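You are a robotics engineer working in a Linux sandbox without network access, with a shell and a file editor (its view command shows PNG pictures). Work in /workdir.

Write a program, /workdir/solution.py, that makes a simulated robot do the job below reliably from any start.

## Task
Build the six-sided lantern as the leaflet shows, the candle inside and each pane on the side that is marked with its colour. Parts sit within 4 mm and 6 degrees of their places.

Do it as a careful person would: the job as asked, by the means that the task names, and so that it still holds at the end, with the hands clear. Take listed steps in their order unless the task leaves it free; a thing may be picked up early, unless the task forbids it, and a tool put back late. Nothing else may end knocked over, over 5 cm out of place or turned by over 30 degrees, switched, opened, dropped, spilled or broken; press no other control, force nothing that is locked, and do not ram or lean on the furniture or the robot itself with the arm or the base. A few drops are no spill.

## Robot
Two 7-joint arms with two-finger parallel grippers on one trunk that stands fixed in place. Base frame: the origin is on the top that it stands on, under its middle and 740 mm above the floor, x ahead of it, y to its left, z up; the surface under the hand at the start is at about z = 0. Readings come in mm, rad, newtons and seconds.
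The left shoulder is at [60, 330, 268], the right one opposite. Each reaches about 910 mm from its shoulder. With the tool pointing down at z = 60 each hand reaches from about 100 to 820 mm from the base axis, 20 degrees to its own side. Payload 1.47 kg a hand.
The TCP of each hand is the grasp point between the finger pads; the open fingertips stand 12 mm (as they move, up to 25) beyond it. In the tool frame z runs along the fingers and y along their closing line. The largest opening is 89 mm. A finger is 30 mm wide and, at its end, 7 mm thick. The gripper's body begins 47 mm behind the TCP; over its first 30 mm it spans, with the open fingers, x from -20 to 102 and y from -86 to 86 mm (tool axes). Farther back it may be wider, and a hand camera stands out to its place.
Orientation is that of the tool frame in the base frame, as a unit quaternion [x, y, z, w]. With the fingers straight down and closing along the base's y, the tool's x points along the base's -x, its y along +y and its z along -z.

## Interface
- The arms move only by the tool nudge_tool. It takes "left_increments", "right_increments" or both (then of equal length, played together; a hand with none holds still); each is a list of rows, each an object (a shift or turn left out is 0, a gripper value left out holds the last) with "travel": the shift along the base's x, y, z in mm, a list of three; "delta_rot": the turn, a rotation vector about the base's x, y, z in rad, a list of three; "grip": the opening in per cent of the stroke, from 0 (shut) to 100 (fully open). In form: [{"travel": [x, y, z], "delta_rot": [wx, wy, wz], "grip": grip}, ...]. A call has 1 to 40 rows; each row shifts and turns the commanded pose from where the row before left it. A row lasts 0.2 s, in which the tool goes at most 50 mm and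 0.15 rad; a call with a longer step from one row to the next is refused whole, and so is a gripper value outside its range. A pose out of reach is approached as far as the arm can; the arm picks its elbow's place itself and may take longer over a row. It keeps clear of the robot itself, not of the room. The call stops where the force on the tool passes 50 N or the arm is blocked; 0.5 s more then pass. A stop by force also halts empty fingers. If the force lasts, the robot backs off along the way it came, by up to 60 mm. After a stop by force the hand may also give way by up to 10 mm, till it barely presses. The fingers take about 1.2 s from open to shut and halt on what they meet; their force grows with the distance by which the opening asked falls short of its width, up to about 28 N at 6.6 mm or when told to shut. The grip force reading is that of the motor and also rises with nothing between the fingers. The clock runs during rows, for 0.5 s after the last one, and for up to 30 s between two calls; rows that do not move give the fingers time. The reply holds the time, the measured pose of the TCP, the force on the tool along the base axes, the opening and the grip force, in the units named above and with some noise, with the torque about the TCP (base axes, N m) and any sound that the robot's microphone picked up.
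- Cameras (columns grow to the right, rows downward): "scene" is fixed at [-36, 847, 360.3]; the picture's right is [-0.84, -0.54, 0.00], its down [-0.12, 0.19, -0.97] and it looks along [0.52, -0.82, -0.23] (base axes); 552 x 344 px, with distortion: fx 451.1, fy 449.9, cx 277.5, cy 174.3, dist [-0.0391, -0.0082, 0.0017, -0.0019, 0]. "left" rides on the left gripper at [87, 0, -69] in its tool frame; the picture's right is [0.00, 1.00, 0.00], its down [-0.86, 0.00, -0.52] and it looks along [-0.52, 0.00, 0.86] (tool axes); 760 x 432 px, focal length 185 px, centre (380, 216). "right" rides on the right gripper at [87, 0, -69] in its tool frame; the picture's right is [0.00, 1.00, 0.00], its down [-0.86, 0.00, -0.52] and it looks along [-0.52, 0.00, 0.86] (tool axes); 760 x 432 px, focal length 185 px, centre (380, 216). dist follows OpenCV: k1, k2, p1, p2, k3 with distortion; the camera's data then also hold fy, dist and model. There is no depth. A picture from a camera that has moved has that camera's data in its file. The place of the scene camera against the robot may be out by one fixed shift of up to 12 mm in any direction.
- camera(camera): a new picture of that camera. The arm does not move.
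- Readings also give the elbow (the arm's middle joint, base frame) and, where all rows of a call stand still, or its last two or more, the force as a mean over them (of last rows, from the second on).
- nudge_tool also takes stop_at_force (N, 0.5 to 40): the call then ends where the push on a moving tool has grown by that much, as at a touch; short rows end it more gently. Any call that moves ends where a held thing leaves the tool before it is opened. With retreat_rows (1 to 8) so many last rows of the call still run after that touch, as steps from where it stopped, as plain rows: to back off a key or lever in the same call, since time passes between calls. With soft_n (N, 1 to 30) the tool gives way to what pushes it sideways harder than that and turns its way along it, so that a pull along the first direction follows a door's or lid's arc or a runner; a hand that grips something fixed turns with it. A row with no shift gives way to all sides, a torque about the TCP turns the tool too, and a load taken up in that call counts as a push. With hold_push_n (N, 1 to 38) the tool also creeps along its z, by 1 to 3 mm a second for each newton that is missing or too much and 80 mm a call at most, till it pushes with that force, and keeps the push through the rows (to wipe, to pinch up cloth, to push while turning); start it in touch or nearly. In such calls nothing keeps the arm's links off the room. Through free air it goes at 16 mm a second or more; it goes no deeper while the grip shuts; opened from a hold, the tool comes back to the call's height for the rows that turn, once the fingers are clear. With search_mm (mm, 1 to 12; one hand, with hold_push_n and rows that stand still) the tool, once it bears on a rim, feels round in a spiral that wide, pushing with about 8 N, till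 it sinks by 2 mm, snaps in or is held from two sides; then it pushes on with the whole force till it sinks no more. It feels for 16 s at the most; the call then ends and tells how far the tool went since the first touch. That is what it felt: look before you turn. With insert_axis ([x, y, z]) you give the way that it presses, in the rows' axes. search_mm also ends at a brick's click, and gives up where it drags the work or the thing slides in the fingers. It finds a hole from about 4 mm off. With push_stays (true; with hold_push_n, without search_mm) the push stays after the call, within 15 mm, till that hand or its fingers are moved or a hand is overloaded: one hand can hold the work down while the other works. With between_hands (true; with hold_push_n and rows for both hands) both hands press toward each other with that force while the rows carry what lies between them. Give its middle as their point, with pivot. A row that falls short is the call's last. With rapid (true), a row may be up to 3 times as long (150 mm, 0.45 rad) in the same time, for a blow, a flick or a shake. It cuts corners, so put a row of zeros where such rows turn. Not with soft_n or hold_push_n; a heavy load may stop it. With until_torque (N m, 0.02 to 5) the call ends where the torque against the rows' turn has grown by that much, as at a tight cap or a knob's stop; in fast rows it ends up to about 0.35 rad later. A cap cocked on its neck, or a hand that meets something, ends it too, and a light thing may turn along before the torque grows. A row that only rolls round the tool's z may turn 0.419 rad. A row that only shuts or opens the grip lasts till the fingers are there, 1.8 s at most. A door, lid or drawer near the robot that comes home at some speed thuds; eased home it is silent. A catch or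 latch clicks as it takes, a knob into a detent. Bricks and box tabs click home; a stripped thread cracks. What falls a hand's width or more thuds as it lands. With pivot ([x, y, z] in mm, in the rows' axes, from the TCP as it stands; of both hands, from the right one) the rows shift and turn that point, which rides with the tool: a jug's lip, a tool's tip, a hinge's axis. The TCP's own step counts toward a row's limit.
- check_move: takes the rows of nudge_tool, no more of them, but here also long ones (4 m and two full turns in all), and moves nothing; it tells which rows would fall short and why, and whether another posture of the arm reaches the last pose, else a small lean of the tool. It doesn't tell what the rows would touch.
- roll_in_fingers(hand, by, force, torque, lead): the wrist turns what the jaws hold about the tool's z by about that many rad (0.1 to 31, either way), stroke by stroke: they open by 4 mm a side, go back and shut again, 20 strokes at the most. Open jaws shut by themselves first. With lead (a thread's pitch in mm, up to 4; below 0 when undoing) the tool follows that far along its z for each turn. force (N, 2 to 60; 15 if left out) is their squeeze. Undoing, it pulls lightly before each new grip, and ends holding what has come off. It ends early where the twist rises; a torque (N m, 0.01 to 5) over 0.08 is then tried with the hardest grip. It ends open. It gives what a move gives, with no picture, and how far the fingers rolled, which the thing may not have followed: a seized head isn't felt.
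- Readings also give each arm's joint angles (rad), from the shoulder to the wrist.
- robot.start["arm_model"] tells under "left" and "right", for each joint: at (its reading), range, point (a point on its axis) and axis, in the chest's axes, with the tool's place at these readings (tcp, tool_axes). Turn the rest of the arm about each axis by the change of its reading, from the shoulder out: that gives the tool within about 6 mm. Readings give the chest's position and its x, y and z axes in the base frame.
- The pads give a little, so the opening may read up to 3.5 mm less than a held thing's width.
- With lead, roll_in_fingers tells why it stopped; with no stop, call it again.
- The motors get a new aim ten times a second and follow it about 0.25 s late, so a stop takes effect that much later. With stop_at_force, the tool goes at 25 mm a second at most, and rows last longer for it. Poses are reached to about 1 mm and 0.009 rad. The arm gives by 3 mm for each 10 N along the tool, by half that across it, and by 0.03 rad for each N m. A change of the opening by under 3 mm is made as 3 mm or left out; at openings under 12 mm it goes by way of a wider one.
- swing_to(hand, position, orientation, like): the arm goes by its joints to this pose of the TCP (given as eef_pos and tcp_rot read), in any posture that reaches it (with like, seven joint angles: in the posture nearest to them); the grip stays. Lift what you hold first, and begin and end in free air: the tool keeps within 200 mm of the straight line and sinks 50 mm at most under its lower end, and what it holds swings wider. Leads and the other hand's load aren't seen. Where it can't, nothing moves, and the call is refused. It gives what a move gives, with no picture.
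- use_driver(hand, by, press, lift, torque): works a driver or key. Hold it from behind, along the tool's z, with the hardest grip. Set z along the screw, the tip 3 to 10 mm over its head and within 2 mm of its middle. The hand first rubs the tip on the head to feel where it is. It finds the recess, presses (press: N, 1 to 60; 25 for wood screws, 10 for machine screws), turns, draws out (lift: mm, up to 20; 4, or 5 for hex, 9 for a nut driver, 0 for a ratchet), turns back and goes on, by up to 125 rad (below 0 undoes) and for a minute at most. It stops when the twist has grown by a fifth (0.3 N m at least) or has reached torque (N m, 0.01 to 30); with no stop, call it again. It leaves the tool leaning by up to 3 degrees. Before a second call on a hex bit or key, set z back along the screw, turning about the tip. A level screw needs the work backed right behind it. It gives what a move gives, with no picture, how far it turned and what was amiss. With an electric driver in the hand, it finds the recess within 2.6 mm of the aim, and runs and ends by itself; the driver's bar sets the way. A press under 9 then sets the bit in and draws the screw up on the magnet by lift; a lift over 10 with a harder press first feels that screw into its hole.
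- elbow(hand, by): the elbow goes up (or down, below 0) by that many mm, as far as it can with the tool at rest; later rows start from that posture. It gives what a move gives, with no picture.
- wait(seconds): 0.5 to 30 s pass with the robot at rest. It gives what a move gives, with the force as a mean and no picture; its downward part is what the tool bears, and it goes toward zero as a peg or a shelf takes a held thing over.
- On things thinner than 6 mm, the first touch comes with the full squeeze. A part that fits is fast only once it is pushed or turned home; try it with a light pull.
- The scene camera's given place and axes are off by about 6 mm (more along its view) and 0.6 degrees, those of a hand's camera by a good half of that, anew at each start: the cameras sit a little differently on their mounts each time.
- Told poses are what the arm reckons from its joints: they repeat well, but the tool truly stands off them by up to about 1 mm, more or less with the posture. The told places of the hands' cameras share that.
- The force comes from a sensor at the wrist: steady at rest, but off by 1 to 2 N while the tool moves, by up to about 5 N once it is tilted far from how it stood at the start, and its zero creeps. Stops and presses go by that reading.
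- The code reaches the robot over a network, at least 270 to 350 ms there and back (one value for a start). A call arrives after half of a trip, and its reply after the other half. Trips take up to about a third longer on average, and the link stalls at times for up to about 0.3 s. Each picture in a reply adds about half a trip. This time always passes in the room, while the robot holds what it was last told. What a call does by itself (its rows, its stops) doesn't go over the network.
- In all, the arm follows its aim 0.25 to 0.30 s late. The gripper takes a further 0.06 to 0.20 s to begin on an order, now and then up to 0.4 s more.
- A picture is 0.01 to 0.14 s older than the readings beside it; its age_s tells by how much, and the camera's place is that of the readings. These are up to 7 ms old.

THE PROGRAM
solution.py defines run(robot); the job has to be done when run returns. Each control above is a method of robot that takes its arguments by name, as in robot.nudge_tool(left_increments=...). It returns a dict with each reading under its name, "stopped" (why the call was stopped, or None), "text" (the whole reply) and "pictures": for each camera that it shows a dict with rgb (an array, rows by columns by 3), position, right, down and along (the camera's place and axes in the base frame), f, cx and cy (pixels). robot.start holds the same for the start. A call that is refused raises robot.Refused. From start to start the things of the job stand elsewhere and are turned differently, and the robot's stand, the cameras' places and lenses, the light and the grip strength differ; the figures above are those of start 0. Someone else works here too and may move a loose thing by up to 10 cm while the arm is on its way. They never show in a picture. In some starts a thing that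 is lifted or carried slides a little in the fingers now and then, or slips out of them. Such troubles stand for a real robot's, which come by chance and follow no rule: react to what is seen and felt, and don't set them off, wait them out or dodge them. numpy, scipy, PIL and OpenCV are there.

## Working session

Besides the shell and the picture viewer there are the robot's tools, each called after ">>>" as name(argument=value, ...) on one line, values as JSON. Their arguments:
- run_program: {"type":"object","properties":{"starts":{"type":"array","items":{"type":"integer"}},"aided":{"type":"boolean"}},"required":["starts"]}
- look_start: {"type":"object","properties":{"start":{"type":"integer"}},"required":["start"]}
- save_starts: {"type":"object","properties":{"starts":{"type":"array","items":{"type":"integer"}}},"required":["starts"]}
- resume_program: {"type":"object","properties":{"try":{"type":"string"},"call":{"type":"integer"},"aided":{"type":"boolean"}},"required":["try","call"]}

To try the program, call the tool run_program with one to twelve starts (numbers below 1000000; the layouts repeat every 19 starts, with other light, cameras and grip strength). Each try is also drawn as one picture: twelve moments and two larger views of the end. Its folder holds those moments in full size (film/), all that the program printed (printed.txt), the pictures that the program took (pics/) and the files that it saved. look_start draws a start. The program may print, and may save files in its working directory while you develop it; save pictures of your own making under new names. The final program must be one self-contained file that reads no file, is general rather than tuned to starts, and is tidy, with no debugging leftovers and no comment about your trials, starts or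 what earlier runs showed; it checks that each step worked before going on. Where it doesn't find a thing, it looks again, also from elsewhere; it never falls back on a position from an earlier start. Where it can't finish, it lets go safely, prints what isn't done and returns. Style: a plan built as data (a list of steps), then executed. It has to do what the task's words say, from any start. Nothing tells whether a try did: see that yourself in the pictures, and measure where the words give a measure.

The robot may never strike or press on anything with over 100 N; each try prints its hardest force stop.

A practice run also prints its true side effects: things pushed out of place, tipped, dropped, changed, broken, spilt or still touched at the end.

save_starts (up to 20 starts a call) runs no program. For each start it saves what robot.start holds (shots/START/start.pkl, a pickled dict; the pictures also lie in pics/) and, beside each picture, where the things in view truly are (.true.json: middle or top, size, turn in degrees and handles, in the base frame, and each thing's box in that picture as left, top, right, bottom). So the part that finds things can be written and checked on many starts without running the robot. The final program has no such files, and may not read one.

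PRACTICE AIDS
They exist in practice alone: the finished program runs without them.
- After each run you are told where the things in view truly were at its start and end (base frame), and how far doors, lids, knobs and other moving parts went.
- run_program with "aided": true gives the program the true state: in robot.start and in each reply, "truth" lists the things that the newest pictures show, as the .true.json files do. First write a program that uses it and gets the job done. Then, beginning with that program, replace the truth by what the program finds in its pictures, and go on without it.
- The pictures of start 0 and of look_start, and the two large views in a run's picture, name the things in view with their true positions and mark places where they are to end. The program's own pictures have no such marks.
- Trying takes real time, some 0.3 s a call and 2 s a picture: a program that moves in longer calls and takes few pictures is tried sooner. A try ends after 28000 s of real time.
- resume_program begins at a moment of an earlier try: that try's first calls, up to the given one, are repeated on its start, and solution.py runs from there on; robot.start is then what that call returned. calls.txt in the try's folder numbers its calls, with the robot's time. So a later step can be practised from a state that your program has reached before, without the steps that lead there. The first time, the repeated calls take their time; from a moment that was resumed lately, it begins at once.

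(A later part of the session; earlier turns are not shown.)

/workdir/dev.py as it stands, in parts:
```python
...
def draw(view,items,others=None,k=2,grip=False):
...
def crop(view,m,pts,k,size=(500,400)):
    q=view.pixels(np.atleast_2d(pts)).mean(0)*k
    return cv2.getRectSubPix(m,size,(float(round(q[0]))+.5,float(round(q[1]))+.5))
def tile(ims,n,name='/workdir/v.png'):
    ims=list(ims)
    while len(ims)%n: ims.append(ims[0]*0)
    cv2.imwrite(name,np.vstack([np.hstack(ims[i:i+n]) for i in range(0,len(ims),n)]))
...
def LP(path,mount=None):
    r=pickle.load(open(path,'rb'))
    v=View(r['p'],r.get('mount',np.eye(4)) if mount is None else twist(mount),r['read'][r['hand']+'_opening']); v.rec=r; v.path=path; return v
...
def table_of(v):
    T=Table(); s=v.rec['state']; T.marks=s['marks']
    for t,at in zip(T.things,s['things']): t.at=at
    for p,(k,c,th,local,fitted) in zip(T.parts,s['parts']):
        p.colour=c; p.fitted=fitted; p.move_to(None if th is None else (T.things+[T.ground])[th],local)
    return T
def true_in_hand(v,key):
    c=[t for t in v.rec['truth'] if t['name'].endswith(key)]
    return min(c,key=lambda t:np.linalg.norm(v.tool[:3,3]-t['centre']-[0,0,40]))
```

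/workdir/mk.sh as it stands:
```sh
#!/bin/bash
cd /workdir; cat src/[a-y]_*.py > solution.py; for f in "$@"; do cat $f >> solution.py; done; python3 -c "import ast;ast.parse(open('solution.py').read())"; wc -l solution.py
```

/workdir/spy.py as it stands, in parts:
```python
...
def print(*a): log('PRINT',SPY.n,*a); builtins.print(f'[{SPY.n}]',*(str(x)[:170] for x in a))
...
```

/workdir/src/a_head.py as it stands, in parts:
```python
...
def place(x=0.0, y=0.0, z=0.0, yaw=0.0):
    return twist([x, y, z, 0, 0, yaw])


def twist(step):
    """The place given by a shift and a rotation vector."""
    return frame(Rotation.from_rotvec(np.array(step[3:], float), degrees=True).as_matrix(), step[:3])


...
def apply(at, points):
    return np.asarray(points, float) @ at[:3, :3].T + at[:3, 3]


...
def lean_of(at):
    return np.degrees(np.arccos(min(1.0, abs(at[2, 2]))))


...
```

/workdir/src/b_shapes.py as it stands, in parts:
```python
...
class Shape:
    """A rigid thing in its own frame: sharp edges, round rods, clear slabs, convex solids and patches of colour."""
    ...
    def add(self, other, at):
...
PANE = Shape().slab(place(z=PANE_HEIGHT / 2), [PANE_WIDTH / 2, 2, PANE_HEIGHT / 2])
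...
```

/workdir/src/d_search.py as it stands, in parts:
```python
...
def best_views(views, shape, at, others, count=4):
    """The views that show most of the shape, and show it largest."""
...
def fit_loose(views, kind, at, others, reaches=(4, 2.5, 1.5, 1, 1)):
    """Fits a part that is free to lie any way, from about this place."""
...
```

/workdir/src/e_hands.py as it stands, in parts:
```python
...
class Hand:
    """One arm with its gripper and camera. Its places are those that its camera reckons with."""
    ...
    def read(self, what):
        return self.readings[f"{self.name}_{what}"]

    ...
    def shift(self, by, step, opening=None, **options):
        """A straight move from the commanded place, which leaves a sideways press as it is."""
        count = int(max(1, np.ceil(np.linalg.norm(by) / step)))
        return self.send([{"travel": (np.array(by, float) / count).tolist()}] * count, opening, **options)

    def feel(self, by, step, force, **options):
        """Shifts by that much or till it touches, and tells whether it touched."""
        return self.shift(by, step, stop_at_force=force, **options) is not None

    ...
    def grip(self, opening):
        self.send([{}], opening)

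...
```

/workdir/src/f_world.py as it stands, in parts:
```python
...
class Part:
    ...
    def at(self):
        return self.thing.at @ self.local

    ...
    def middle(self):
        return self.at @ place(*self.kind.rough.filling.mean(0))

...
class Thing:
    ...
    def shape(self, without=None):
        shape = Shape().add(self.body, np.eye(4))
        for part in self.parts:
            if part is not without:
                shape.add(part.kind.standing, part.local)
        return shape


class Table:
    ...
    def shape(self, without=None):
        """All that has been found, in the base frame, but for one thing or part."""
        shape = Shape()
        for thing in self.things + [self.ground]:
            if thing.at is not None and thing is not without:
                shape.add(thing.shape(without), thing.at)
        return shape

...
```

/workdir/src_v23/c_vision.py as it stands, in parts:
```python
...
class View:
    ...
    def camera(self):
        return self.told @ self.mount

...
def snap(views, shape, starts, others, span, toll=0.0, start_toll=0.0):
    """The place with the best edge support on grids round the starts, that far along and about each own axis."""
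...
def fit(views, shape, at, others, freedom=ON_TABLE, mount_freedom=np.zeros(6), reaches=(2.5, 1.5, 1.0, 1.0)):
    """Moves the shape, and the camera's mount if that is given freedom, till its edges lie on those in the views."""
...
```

>>> resume_program(try="025_start1", call=350, aided=true)

```text
start 1: the program ran to its end; ended at 757 s after 61 calls; force stops 0; side effects: none; picture: runs/026_start1/film.png
truly, at the start (base frame, mm): lantern plinth middle [226.0, 97.0, 11.0], turned 67.0 degrees; lantern post middle [212.0, 414.0, 70.0], turned -92.0 degrees; lantern post middle [210.0, 359.0, 70.0], turned -92.0 degrees; lantern post middle [208.0, 304.0, 70.0], turned -92.0 degrees; lantern post middle [272.0, 411.0, 70.0], turned -92.0 degrees; lantern post middle [270.0, 356.0, 70.0], turned -92.0 degrees; lantern post middle [268.0, 301.0, 70.0], turned -92.0 degrees; orange pane middle [314.0, -153.0, 62.0], turned -62.0 degrees; green pane middle [363.0, -127.0, 62.0], turned -62.0 degrees; blue pane middle [353.0, -227.0, 62.0], turned -62.0 degrees; orange pane middle [450.0, -176.0, 62.0], turned -62.0 degrees; green pane middle [408.0, -103.0, 62.0], turned -62.0 degrees; blue pane middle [402.0, -202.0, 62.0], turned -62.0 degrees; flameless votive middle [359.0, 79.0, 34.0], turned -90.0 degrees; lantern roof middle [427.0, 453.0, 51.0], turned 74.0 degrees; pane holder middle [381.0, -165.0, 12.0], turned -62.0 degrees
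truly, at the end (base frame, mm): lantern plinth middle [226.0, 97.0, 11.0], turned 67.0 degrees; lantern post middle [190.0, 145.0, 70.0], turned 127.0 degrees; lantern post middle [262.0, 49.0, 70.0], turned -53.0 degrees; lantern post middle [167.0, 90.0, 70.0], turned -174.0 degrees; lantern post middle [250.0, 152.0, 70.0], turned 67.0 degrees; lantern post middle [203.0, 42.0, 70.0], turned -115.0 degrees; lantern post middle [286.0, 104.0, 70.0], turned 7.0 degrees; orange pane middle [315.0, -153.0, 62.0], turned -62.0 degrees; green pane middle [274.0, -39.0, 2.0], turned -130.0 degrees; blue pane middle [267.0, 128.0, 76.0], turned 127.0 degrees; orange pane middle [451.0, -176.0, 62.0], turned -62.0 degrees; green pane middle [407.0, -104.0, 62.0], turned -62.0 degrees; blue pane middle [402.0, -201.0, 62.0], turned -62.0 degrees; flameless votive middle [226.0, 97.0, 42.0], turned -128.0 degrees; lantern roof middle [427.0, 453.0, 51.0], turned 74.0 degrees; pane holder middle [381.0, -165.0, 12.0], turned -62.0 degrees
0 0.0 True 28.6 [0.3, 0.5, 0.5] True 28.7 [0.1, 0.2, 0.3] model 25.0
18 17.9 True 29.5 [0.0, 0.1, 0.9] True 29.6 [-0.2, 0.0, 0.2] model 24.5
36 36.1 True 27.9 [0.2, 0.2, 0.3] True 28.3 [0.2, 0.4, 0.8] model 22.9
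45 44.8 True 24.1 [0.0, 0.1, 0.8] True 24.1 [0.0, 0.0, 0.2] model 21.7
51 50.7 True 38.5 [-0.3, 0.5, 1.0] True 38.8 [-0.2, 0.1, 1.0] model 20.7
56 56.0 True 45.8 [-0.6, 0.4, 3.1] True 46.2 [0.0, 0.3, 0.8] model 19.9
62 61.9 True 44.6 [-0.7, 0.7, 3.2] True 45.1 [-0.2, 0.1, 0.8] model 18.7
69 68.9 True 43.1 [-0.3, 0.8, 2.0] True 43.0 [0.0, 0.3, 1.0] model 17.2
80 80.1 True 40.3 [-0.3, 0.6, 1.3] True 40.3 [-0.1, 0.2, 0.8] model 14.5
89 88.8 True 36.4 [0.1, 0.2, 1.1] True 36.3 [-0.4, 0.4, 0.8] model 12.0
```

```bash
cd /workdir && cat > exp_pane.py <<'EOF'

def run(robot):
    np.set_printoptions(precision=2,suppress=True,linewidth=200)
    rd=dict(robot.start); h=Hand(robot,'right',rd)
    def say(t):
        print(t,h.at[:3,3].round(1),'op',h.read('opening'),'F',h.read('ft_force'),'M',h.read('moment'),[(x['centre'],x['tilt']) for x in rd.get('truth',[]) if x['name']=='green pane' and x['centre'][2]<40])
    say('start')
    t=h.feel([0,0,-55],3,5); say(('feel',t)); print(rd['text'][:300])
    h.shift([0,0,3.5],3); say('up')
    for op in (63,57,54,50,0):
        h.grip(op); v=robot.camera(camera='right'); rd['truth']=v['truth']; say(op)
    h.shift([0,0,25],5);  v=robot.camera(camera='right'); rd['truth']=v['truth']; say('lift')
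EOF
./mk.sh exp_pane.py
```

```text
1802 solution.py
```

>>> resume_program(try="025_start1", call=373, aided=true)

```text
start 1: the program ran to its end; ended at 714 s after 14 calls; force stops 0; side effects: none; picture: runs/027_start1/film.png
truly, at the start (base frame, mm): lantern plinth middle [226.0, 97.0, 11.0], turned 67.0 degrees; lantern post middle [212.0, 414.0, 70.0], turned -92.0 degrees; lantern post middle [210.0, 359.0, 70.0], turned -92.0 degrees; lantern post middle [208.0, 304.0, 70.0], turned -92.0 degrees; lantern post middle [272.0, 411.0, 70.0], turned -92.0 degrees; lantern post middle [270.0, 356.0, 70.0], turned -92.0 degrees; lantern post middle [268.0, 301.0, 70.0], turned -92.0 degrees; orange pane middle [314.0, -153.0, 62.0], turned -62.0 degrees; green pane middle [363.0, -127.0, 62.0], turned -62.0 degrees; blue pane middle [353.0, -227.0, 62.0], turned -62.0 degrees; orange pane middle [450.0, -176.0, 62.0], turned -62.0 degrees; green pane middle [408.0, -103.0, 62.0], turned -62.0 degrees; blue pane middle [402.0, -202.0, 62.0], turned -62.0 degrees; flameless votive middle [359.0, 79.0, 34.0], turned -90.0 degrees; lantern roof middle [427.0, 453.0, 51.0], turned 74.0 degrees; pane holder middle [381.0, -165.0, 12.0], turned -62.0 degrees
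truly, at the end (base frame, mm): lantern plinth middle [226.0, 97.0, 11.0], turned 67.0 degrees; lantern post middle [190.0, 145.0, 70.0], turned 127.0 degrees; lantern post middle [262.0, 49.0, 70.0], turned -53.0 degrees; lantern post middle [167.0, 90.0, 70.0], turned -174.0 degrees; lantern post middle [250.0, 152.0, 70.0], turned 67.0 degrees; lantern post middle [203.0, 42.0, 70.0], turned -115.0 degrees; lantern post middle [286.0, 104.0, 70.0], turned 7.0 degrees; orange pane middle [314.0, -153.0, 62.0], turned -62.0 degrees; green pane middle [287.0, -23.0, 2.0], turned -130.0 degrees; blue pane middle [267.0, 128.0, 76.0], turned 127.0 degrees; orange pane middle [450.0, -176.0, 62.0], turned -62.0 degrees; green pane middle [408.0, -103.0, 62.0], turned -62.0 degrees; blue pane middle [402.0, -202.0, 62.0], turned -62.0 degrees; flameless votive middle [226.0, 97.0, 42.0], turned -128.0 degrees; lantern roof middle [427.0, 453.0, 51.0], turned 74.0 degrees; pane holder middle [380.0, -165.0, 12.0], turned -62.0 degrees
start [287.  -57.   67.1] op 68.9 F [-0.1, 0.3, 0.4] M [-0.05, -0.01, -0.01] [([274.0, -39.0, 2.0], 90)]
('feel', True) [287.2 -55.8  22.2] op 69.2 F [-0.8, 0.9, 3.5] M [-0.11, 0.1, -0.03] [([274.0, -39.0, 2.0], 90)]
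time_s: 701.0
left_eef_pos: [420.1, 449.5, 329.6]
left_tcp_rot: [0.985, 0.172, 0.0, 0.0]
left_ft_force: [-0.2, 0.1, -0.1]
left_moment: [-0.03, -0.04, -0.02]
left_opening: 35.6
left_gripper_force: 0.1
left_joint angles: [-0.305, -0.337, -0.012, 2.089, -0.005, 1.389, 0.03]
left_elbow: [14.9, 316.1, 56
up [287.3 -57.7  25.7] op 68.9 F [0.0, -0.2, 0.5] M [0.01, 0.0, 0.0] [([274.0, -39.0, 2.0], 90)]
63 [287.1 -57.8  25.5] op 62.7 F [-0.2, 0.2, 0.3] M [-0.03, -0.03, -0.01] [([274.0, -39.0, 2.0], 90)]
57 [287.1 -57.8  25.5] op 56.8 F [0.3, 0.3, 0.4] M [-0.05, 0.04, -0.01] [([274.0, -39.0, 2.0], 90)]
54 [287.1 -57.7  25.4] op 53.5 F [0.2, 0.4, 0.4] M [-0.06, 0.03, -0.01] [([274.0, -39.0, 2.0], 90)]
50 [287.2 -57.7  25.5] op 50.1 F [0.2, 0.1, 0.5] M [-0.04, 0.03, 0.0] [([274.0, -39.0, 2.0], 90)]
0 [288.  -56.2  28.4] op 0.0 F [-0.5, -0.5, 3.2] M [-0.05, 0.0, 0.01] [([287.0, -23.0, 2.0], 90)]
lift [287.6 -56.   38.6] op 0.0 F [0.0, 0.3, 0.1] M [-0.05, -0.01, -0.02] [([287.0, -23.0, 2.0], 90)]
```

```bash
cd /workdir && ls runs/027_start1/pics | head -20; python3 - <<'EOF'
import cv2,glob,numpy as np
F=sorted(glob.glob('/workdir/runs/027_start1/pics/*right.png'))
ims=[cv2.imread(f) for f in F]
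cv2.imwrite('/workdir/v.png',np.vstack([np.hstack([ims[-7],ims[-3]]),np.hstack([ims[-2],ims[-1]])]))
EOF
```

```text
427_right.json
427_right.png
429_right.json
429_right.png
431_right.json
431_right.png
433_right.json
433_right.png
435_right.json
435_right.png
437_right.json
437_right.pngTraceback (most recent call last):
  File "<stdin>", line 4, in <module>
IndexError: list index out of range
```

View /workdir/v.png

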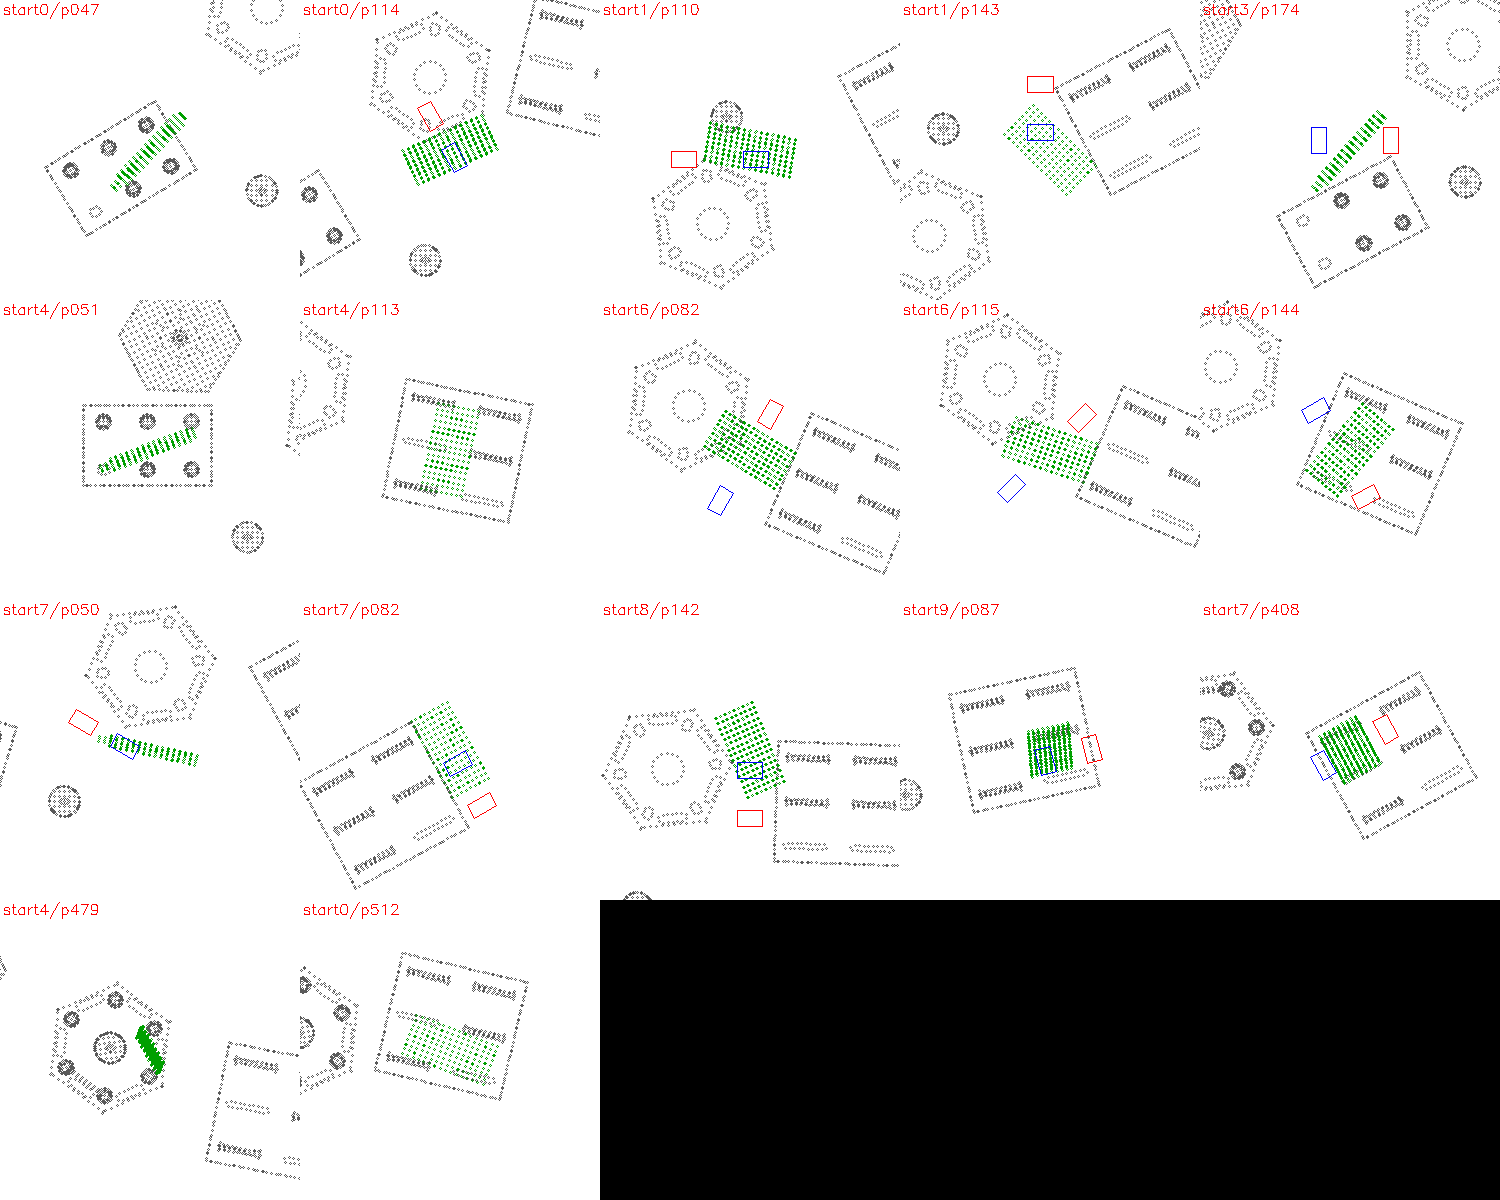

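```bash
cd /workdir && python3 - <<'EOF'
import cv2,glob,numpy as np
F=sorted(glob.glob('/workdir/runs/027_start1/pics/*right.png'))
ims=[cv2.resize(cv2.imread(f)[130:432,190:570],None,fx=2,fy=2,interpolation=cv2.INTER_CUBIC) for f in F]
cv2.imwrite('/workdir/v.png',np.vstack([np.hstack([ims[0],ims[2]]),np.hstack([ims[3],ims[4]])]))
EOF
```

```text
(no output)
```

View /workdir/v.png

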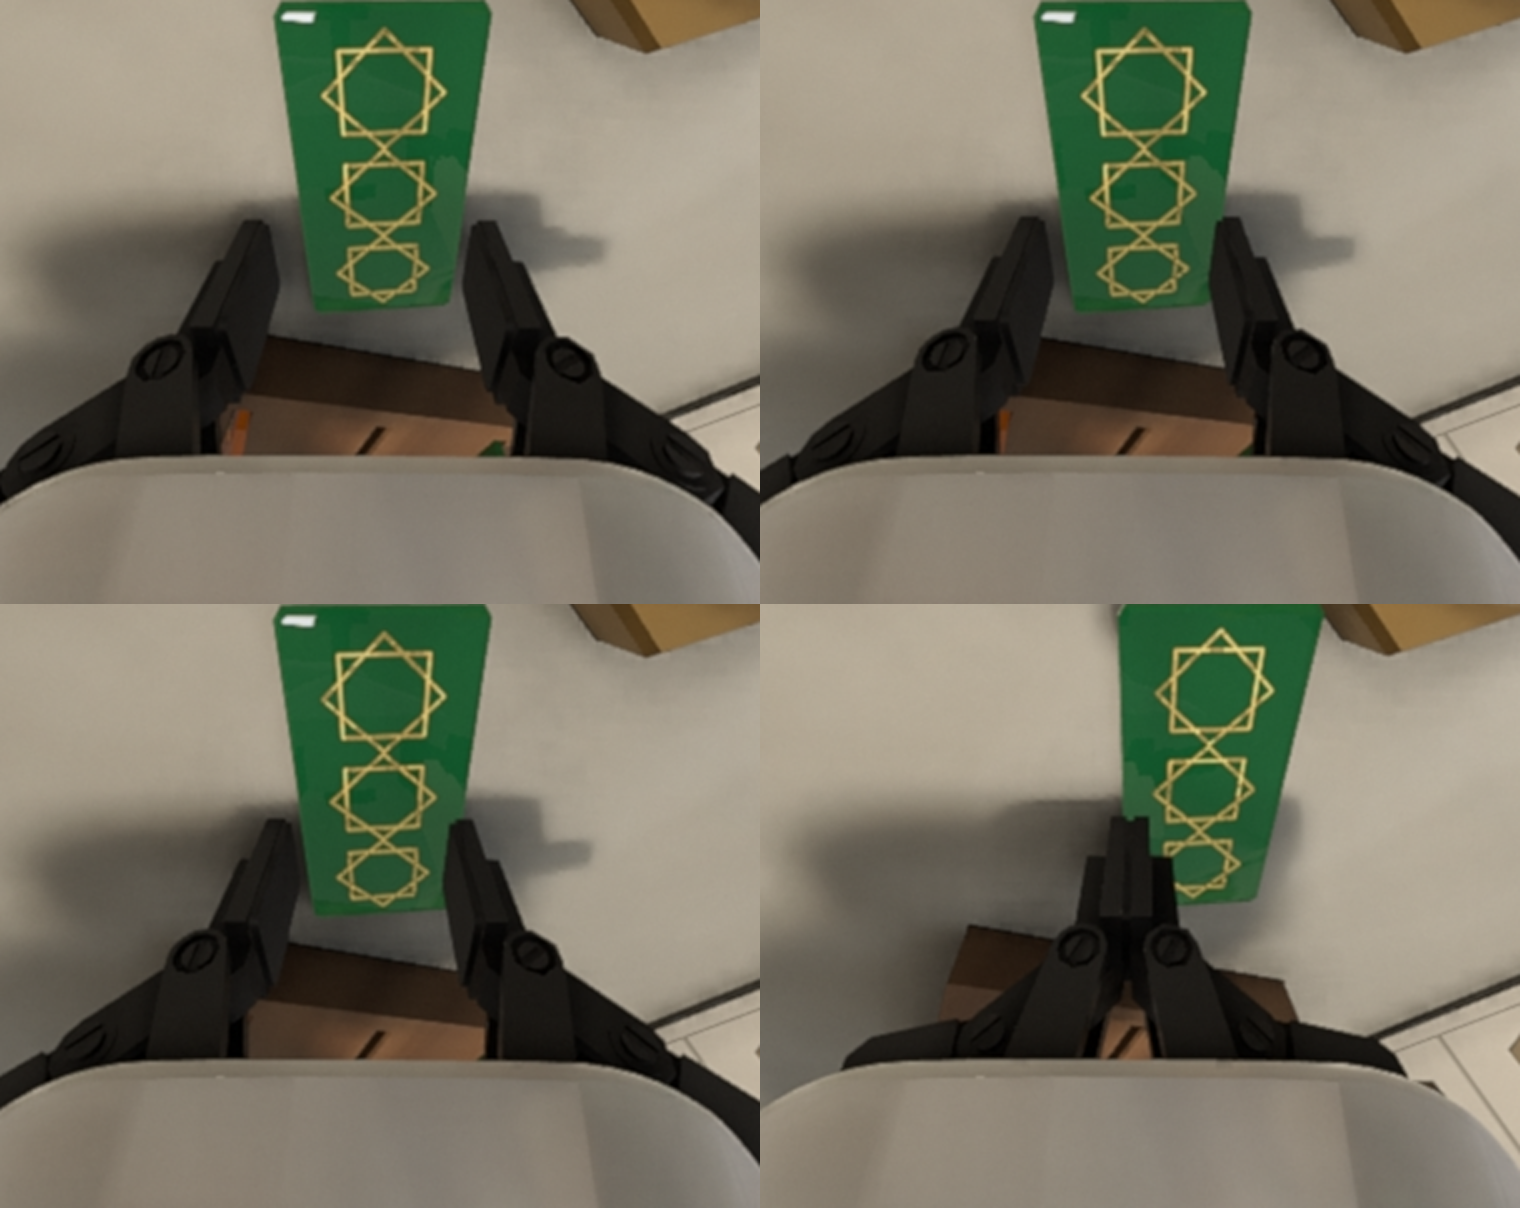

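```bash
cd /workdir && cat > t34.py <<'EOF'
exec(open('dev.py').read())
for s,ns in ((1,(370,372,397,399,424,441,564,576,602,613)),(6,(519,521))):
    for f in sorted(glob.glob(f'runs/025_start{s}/p*.pkl')):
        n=int(f[-7:-4])
        if n in ns or (s==6 and 515<n<525):
            v=LP(f); T=table_of(v)
            for p in T.ground.parts: print(s,n,p.at[2,:3].round(3),'roll %.1f'%np.degrees(np.arcsin(p.at[2,0])),'tool lean %.1f'%lean_of(v.tool))
V=[LP(f) for f in sorted(glob.glob('runs/025_start1/p*.pkl')) if 352<int(f[-7:-4])<=372]
T=table_of(V[-1]); p=T.ground.parts[0]; oth=T.shape(without=p)
B=best_views(V,PANE,p.at,oth,6); print([v.path[-8:] for v in B])
at=p.at
for k in range(6):
    r=fit(B,PANE,at,oth,np.full(6,3.)); at=r.at; print(apply(at,[0,0,54]).round(1),'roll %.1f'%np.degrees(np.arcsin(at[2,0])),r.share,r.spread.round(2))
flat=place(274,-39,2,-130)@twist([0,0,0,90,0,0])@place(z=-54)
r=fit(B,PANE,flat,oth,np.array([3,0,3,0,3,0.])); print(apply(r.at,[0,0,54]).round(1),r.share)
r2=fit(B,PANE,r.at,oth,np.full(6,3.)); print(apply(r2.at,[0,0,54]).round(1),'roll %.1f'%np.degrees(np.arcsin(r2.at[2,0])),r2.share)
tile([crop(v,draw(v,[(PANE,r.at)],None,4),apply(r.at,[0,0,54]),4,(500,560)) for v in B],3)
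EOF
python3 t34.py
```

```text
1 370 [-0.07 -1.    0.01] roll -3.8 tool lean 3.6
1 372 [-0.09 -1.    0.01] roll -5.1 tool lean 5.1
1 397 [0.04 1.   0.02] roll 2.4 tool lean 2.7
1 399 [0.08 1.   0.01] roll 4.4 tool lean 3.9
1 424 [0.08 1.   0.01] roll 4.6 tool lean 4.5
1 441 [ 0.02 -1.    0.  ] roll 1.1 tool lean 1.4
1 564 [0.03 1.   0.  ] roll 1.8 tool lean 2.0
1 564 [0.07 1.   0.03] roll 4.0 tool lean 2.0
1 576 [-0.01  1.    0.  ] roll -0.4 tool lean 0.7
1 576 [0.07 1.   0.03] roll 4.0 tool lean 0.7
1 602 [-0.01  1.    0.04] roll -0.6 tool lean 2.4
1 602 [0.07 1.   0.03] roll 4.0 tool lean 2.4
6 520 [-0.09 -0.99  0.06] roll -5.0 tool lean 6.3
6 522 [-0.08 -0.99  0.06] roll -4.4 tool lean 5.4
['p372.pkl', 'p370.pkl', 'p354.pkl', 'p358.pkl', 'p356.pkl', 'p366.pkl']
[273.2 -40.7   1.8] roll -4.6 0.9591002044989775 [0.16 0.56 0.12 0.42 0.15 1.1 ]
[273.2 -40.7   1.7] roll -4.5 0.9611451942740287 [0.16 0.56 0.12 0.42 0.15 1.1 ]
[273.2 -40.7   1.7] roll -4.4 0.9611451942740287 [0.16 0.56 0.12 0.42 0.15 1.1 ]
[273.2 -40.7   1.7] roll -4.4 0.9611451942740287 [0.16 0.56 0.12 0.42 0.15 1.1 ]
[273.2 -40.7   1.7] roll -4.4 0.9611451942740287 [0.16 0.56 0.12 0.42 0.15 1.1 ]
[273.2 -40.7   1.7] roll -4.4 0.9611451942740287 [0.16 0.56 0.12 0.42 0.15 1.11]
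[273.2 -40.5   2. ] 0.9734693877551021
[273.2 -40.6   1.6] roll -2.9 0.9653061224489796
```

View /workdir/v.png

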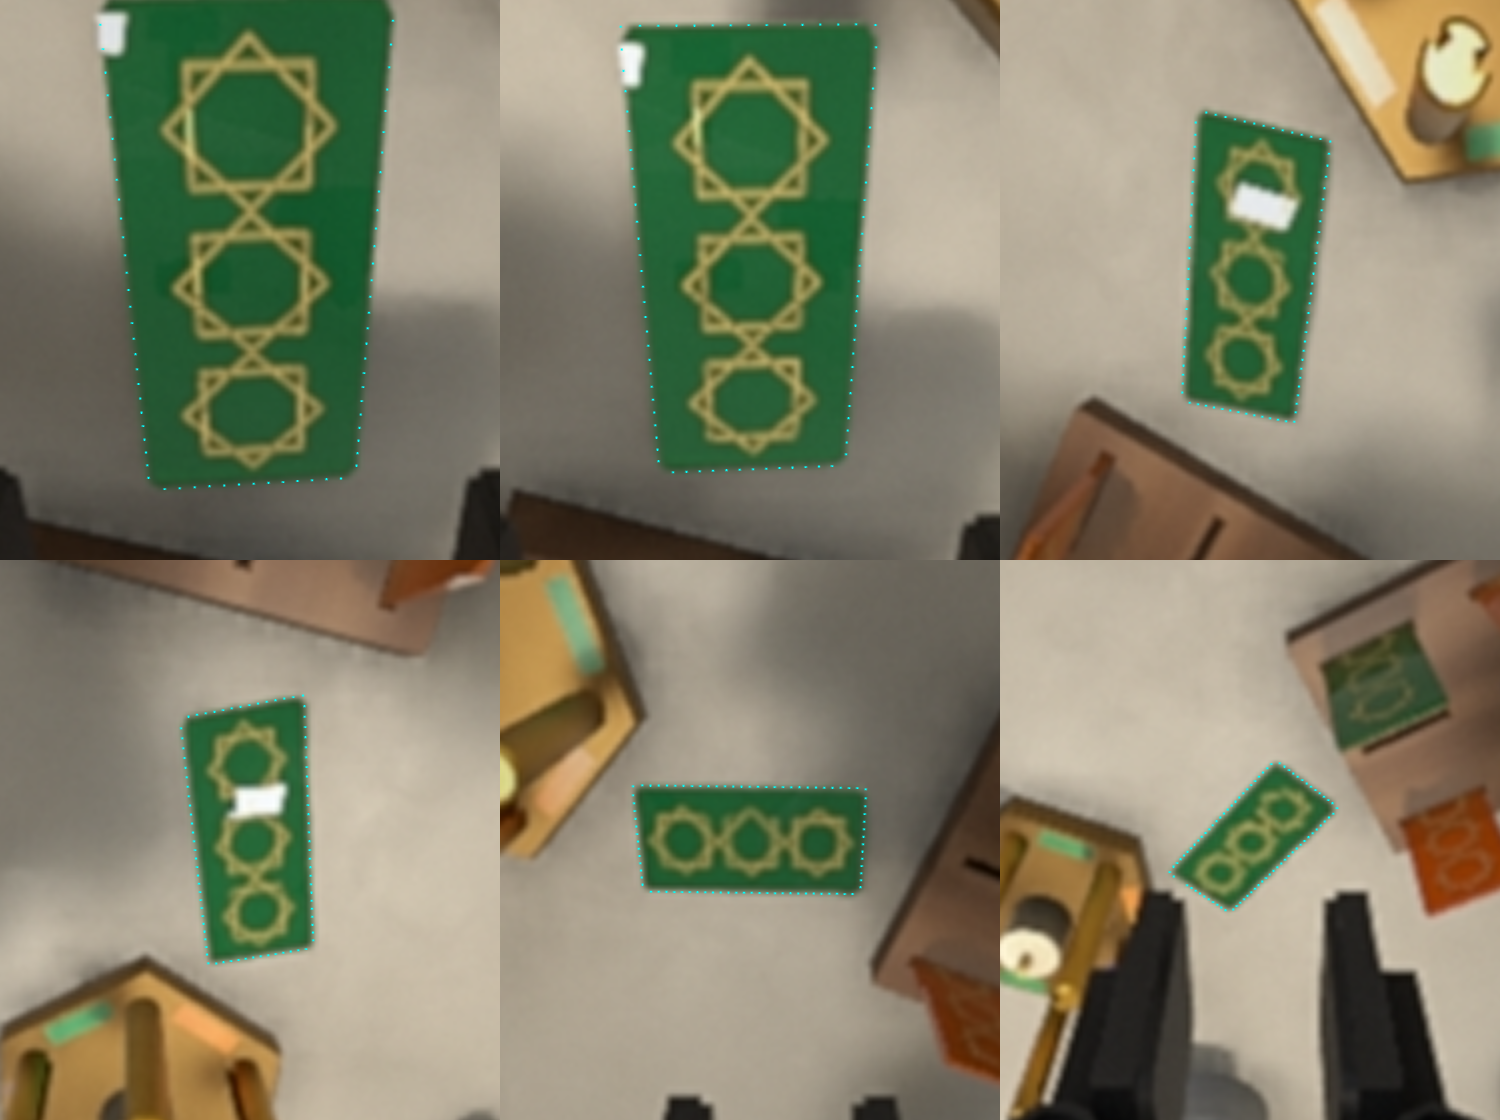

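```bash
cd /workdir && for s in 10 8; do echo == $s; cat runs/025_start$s/printed.txt | cut -c1-190 | head -24; done; grep -n "stray\|close" runs/025_start8/log.txt | tail -8
```

```text
== 10
[75] SOUND ['heard: thud']
[76] post: INJECTED DROP u 0.07
[91] FOUND ('table', '[261. 208.  24.] err [ 0.9  1.4 -2.1] lean 75.3/107 yaw 23/-176') 
[91] NO WAY ways
[91] NO WAY shoves
[120] NO WAY ways
[120] NO WAY shoves
[145] NO WAY ways
[145] NO WAY shoves
[174] NO WAY ways
[177] SHOVE left [254. 167.  50.] [316. 275.  50.]
[198] FOUND ('table', '[280. 216.  11.] err [ 0.3 -0.7  1.9] lean 89.8/90 yaw 10/10') 
[198] NO WAY ways
[201] SHOVE left [255. 170.  26.] [319. 234.  26.]
[222] FOUND ('table', '[280. 216.  11.] err [ 0.2 -0.7  1.9] lean 90.0/90 yaw 10/10') 
[222] NO WAY ways
[225] SHOVE left [255. 170.  26.] [318. 234.  26.]
[246] FOUND ('table', '[280. 216.  11.] err [ 0.4 -1.3  2.2] lean 88.4/90 yaw 8/10') 
[246] NO WAY ways
[249] SHOVE left [255. 170.  26.] [319. 233.  26.]
[270] FOUND ('table', '[280. 215.  11.] err [ 0.3 -1.7  2.3] lean 88.8/90 yaw 9/10') 
[270] NO WAY ways
[273] SHOVE left [255. 169.  26.] [319. 233.  26.]
[294] FOUND ('table', '[280. 216.  11.] err [ 0.3 -0.7  2. ] lean 89.9/90 yaw 10/10') 
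== 8
[71] SOUND ['heard: thud']
[72] post: INJECTED DROP u 0.38
[87] FOUND ('table', '[89. -7.  8.] err [-2.6  0.4 -1.5] lean 89.5/90 yaw -124/-124') 
[92] post: it is not where it was seen
[108] FOUND ('table', '[94. -7. 11.] err [ 1.6 -0.2  1.8] lean 87.0/90 yaw 49/-124') 
[129] TWO SIDES post s0.51 None
[129] post: it is not seen in the fingers
[130] stopped follow<glide<withdraw<free_hands<fetch stopped in row 6 (right hand): the arm was blocked (forearm on somethi [410.5, -49.8, 253.1]
[130] LEANT follow<glide<withdraw<free_hands<fetch
[130] Stopped: the right arm did not get there (stopped in row 6 (right hand): the arm was blocked (forearm on something outside); the commanded pose is now the measured one).
[131] stopped follow<glide<withdraw<free_hands<stand_clear stopped in row 2 (right hand): the arm was blocked (forearm on somethi [404.4, -50.3, 253.6]
[131] LEANT follow<glide<withdraw<free_hands<stand_clear
[131] the right arm did not get there (stopped in row 2 (right hand): the arm was blocked (forearm on something outside); the commanded pose is now the measured one)
[132] LEANT swing<stand_clear<_run_code
[133] LEANT follow<glide<rise<swing<stand_clear
[133] the right arm cannot swing there (it found no way there; nothing moved)
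[133] Not done: post, post, post, post, post, post, blue pane, green pane, orange pane, blue pane, green pane, orange pane, roof.
time 286.2 cpu 27
19:[44 95s]   close True opening 38.0 miss [ 0.7  0.3 -0.3  0.3 -0.4 -0.2] force [-0.1, 0.2, 0.2]
30:[68 143s]   close True opening 18.0 miss [ 0.2 -0.  -0.4 -0.  -0.1 -0.4] force [0.1, 0.1, 0.1]
41:[92 194s]   stray False s0.36 n88 [88. -7.  9.] err [-4.1  0.4  0.4] lean 87.7/90 yaw -124/-124
51:[112 237s]   stray True s0.80 n86 [94. -7.  9.] err [2.2 0.3 0.2] lean 89.2/90 yaw 54/-124
52:[114 239s]   stray True s0.88 n84 [94. -6. 11.] err [2.2 0.6 1.9] lean 87.2/90 yaw 62/-124
53:[118 250s]   close True opening 17.6 miss [ 0.  -0.8 -0.2 -0.1 -0.1 -0. ] force [0.0, 0.1, -0.4]
```

```bash
cd /workdir && cat > t35.py <<'EOF'
exec(open('dev.py').read())
ims=[]
for s,n in ((10,205),(10,209),(8,112),(8,114),(8,124),(8,129)):
    f=[f for f in sorted(glob.glob(f'runs/025_start{s}/p*.pkl')) if int(f[-7:-4])>=n][0]
    v=LP(f); T=table_of(v); G=T.ground.parts
    c=G[0].middle[:3,3] if G else np.array([420,58,250.]) if s==8 else np.array([280,216,10.])
    print(f,v.rec['tag'],c.round())
    k=3; m=draw(v,[(p.kind.rough,p.at) for p in G],None,k)
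    ims.append(crop(v,m,c,k,(500,500)))
tile(ims,3)
EOF
python3 t35.py
```

```text
runs/025_start10/p210.pkl look_round<look_for<shove [281. 213.  11.]
runs/025_start10/p210.pkl look_round<look_for<shove [281. 213.  11.]
runs/025_start8/p112.pkl take<fetch<advance [96. -9. 11.]
runs/025_start8/p114.pkl take<fetch<advance [97. -8.  9.]
runs/025_start8/p125.pkl pass_over<fetch<advance [420.  58. 250.]
runs/025_start8/p129.pkl pass_over<fetch<advance [420.  58. 250.]
```

View /workdir/v.png

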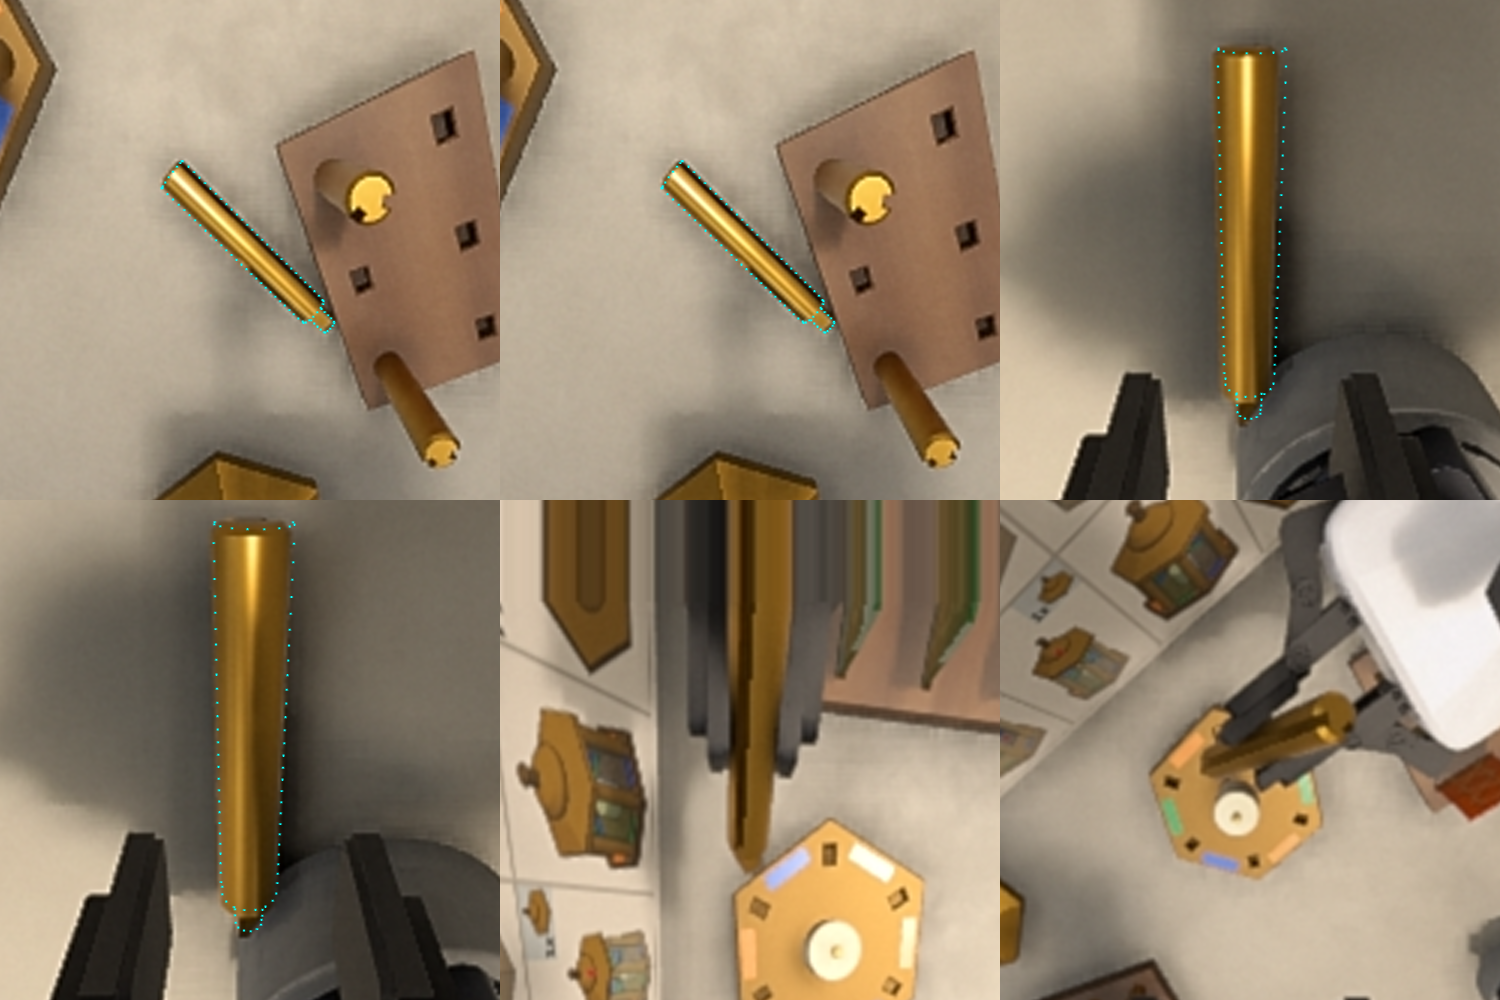

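```bash
cd /workdir && cat > t36.py <<'EOF'
exec(open('dev.py').read())
V=[LP(f) for f in sorted(glob.glob('runs/025_start8/p*.pkl')) if 119<int(f[-7:-4])<=129]
print([(v.path[-8:],v.rec['hand']) for v in V])
s=V[0].rec['state']; held=s['held']; T=table_of(V[0]); part=T.parts[s['part']]
print(true_in_hand(V[0],'post')['centre'], apply(V[0].tool@held,[0,0,62]))
tool,fingers,down=V[0].tool,V[0].gripper,-held[:3,2]
starts = [tool @ twist([*slide * down, 0, swivel, 0]) for slide in range(-6, 37, 6) for swivel in range(-21, 22, 3)]
at = snap(V, Shape().add(part.kind.rough, held), starts, fingers, [8, 0, 4, 0, 0, 0]) @ held
print('snap',apply(at,[0,0,62]),lean_of(at))
f=fit_loose(V,part.kind,at,fingers,reaches=(2.5,1.5,1,1)); print(apply(f.at,[0,0,62]),lean_of(f.at),f.share,f.count)
for v in V: r=fit([v],part.kind.rough,f.at,fingers,np.full(6,0.01),reaches=(1,)); print(r.share,r.count)
tile([crop(v,draw(v,[(part.kind.rough,f.at)],fingers,3),apply(f.at,[0,0,62]),3,(380,600)) for v in V],4)
EOF
python3 t36.py
```

```text
[('p122.pkl', 'right'), ('p125.pkl', 'left'), ('p127.pkl', 'left'), ('p129.pkl', 'left')]
[419.0, 54.0, 254.0] [420.27  55.07 257.24]
snap [420.3   47.27 244.24] 20.835542756377535
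[419.55  46.53 245.33] 20.97671742152113 0.5069767441860465 215
0.515625 64
0.6428571428571429 42
0.46296296296296297 54
0.42857142857142855 56
```

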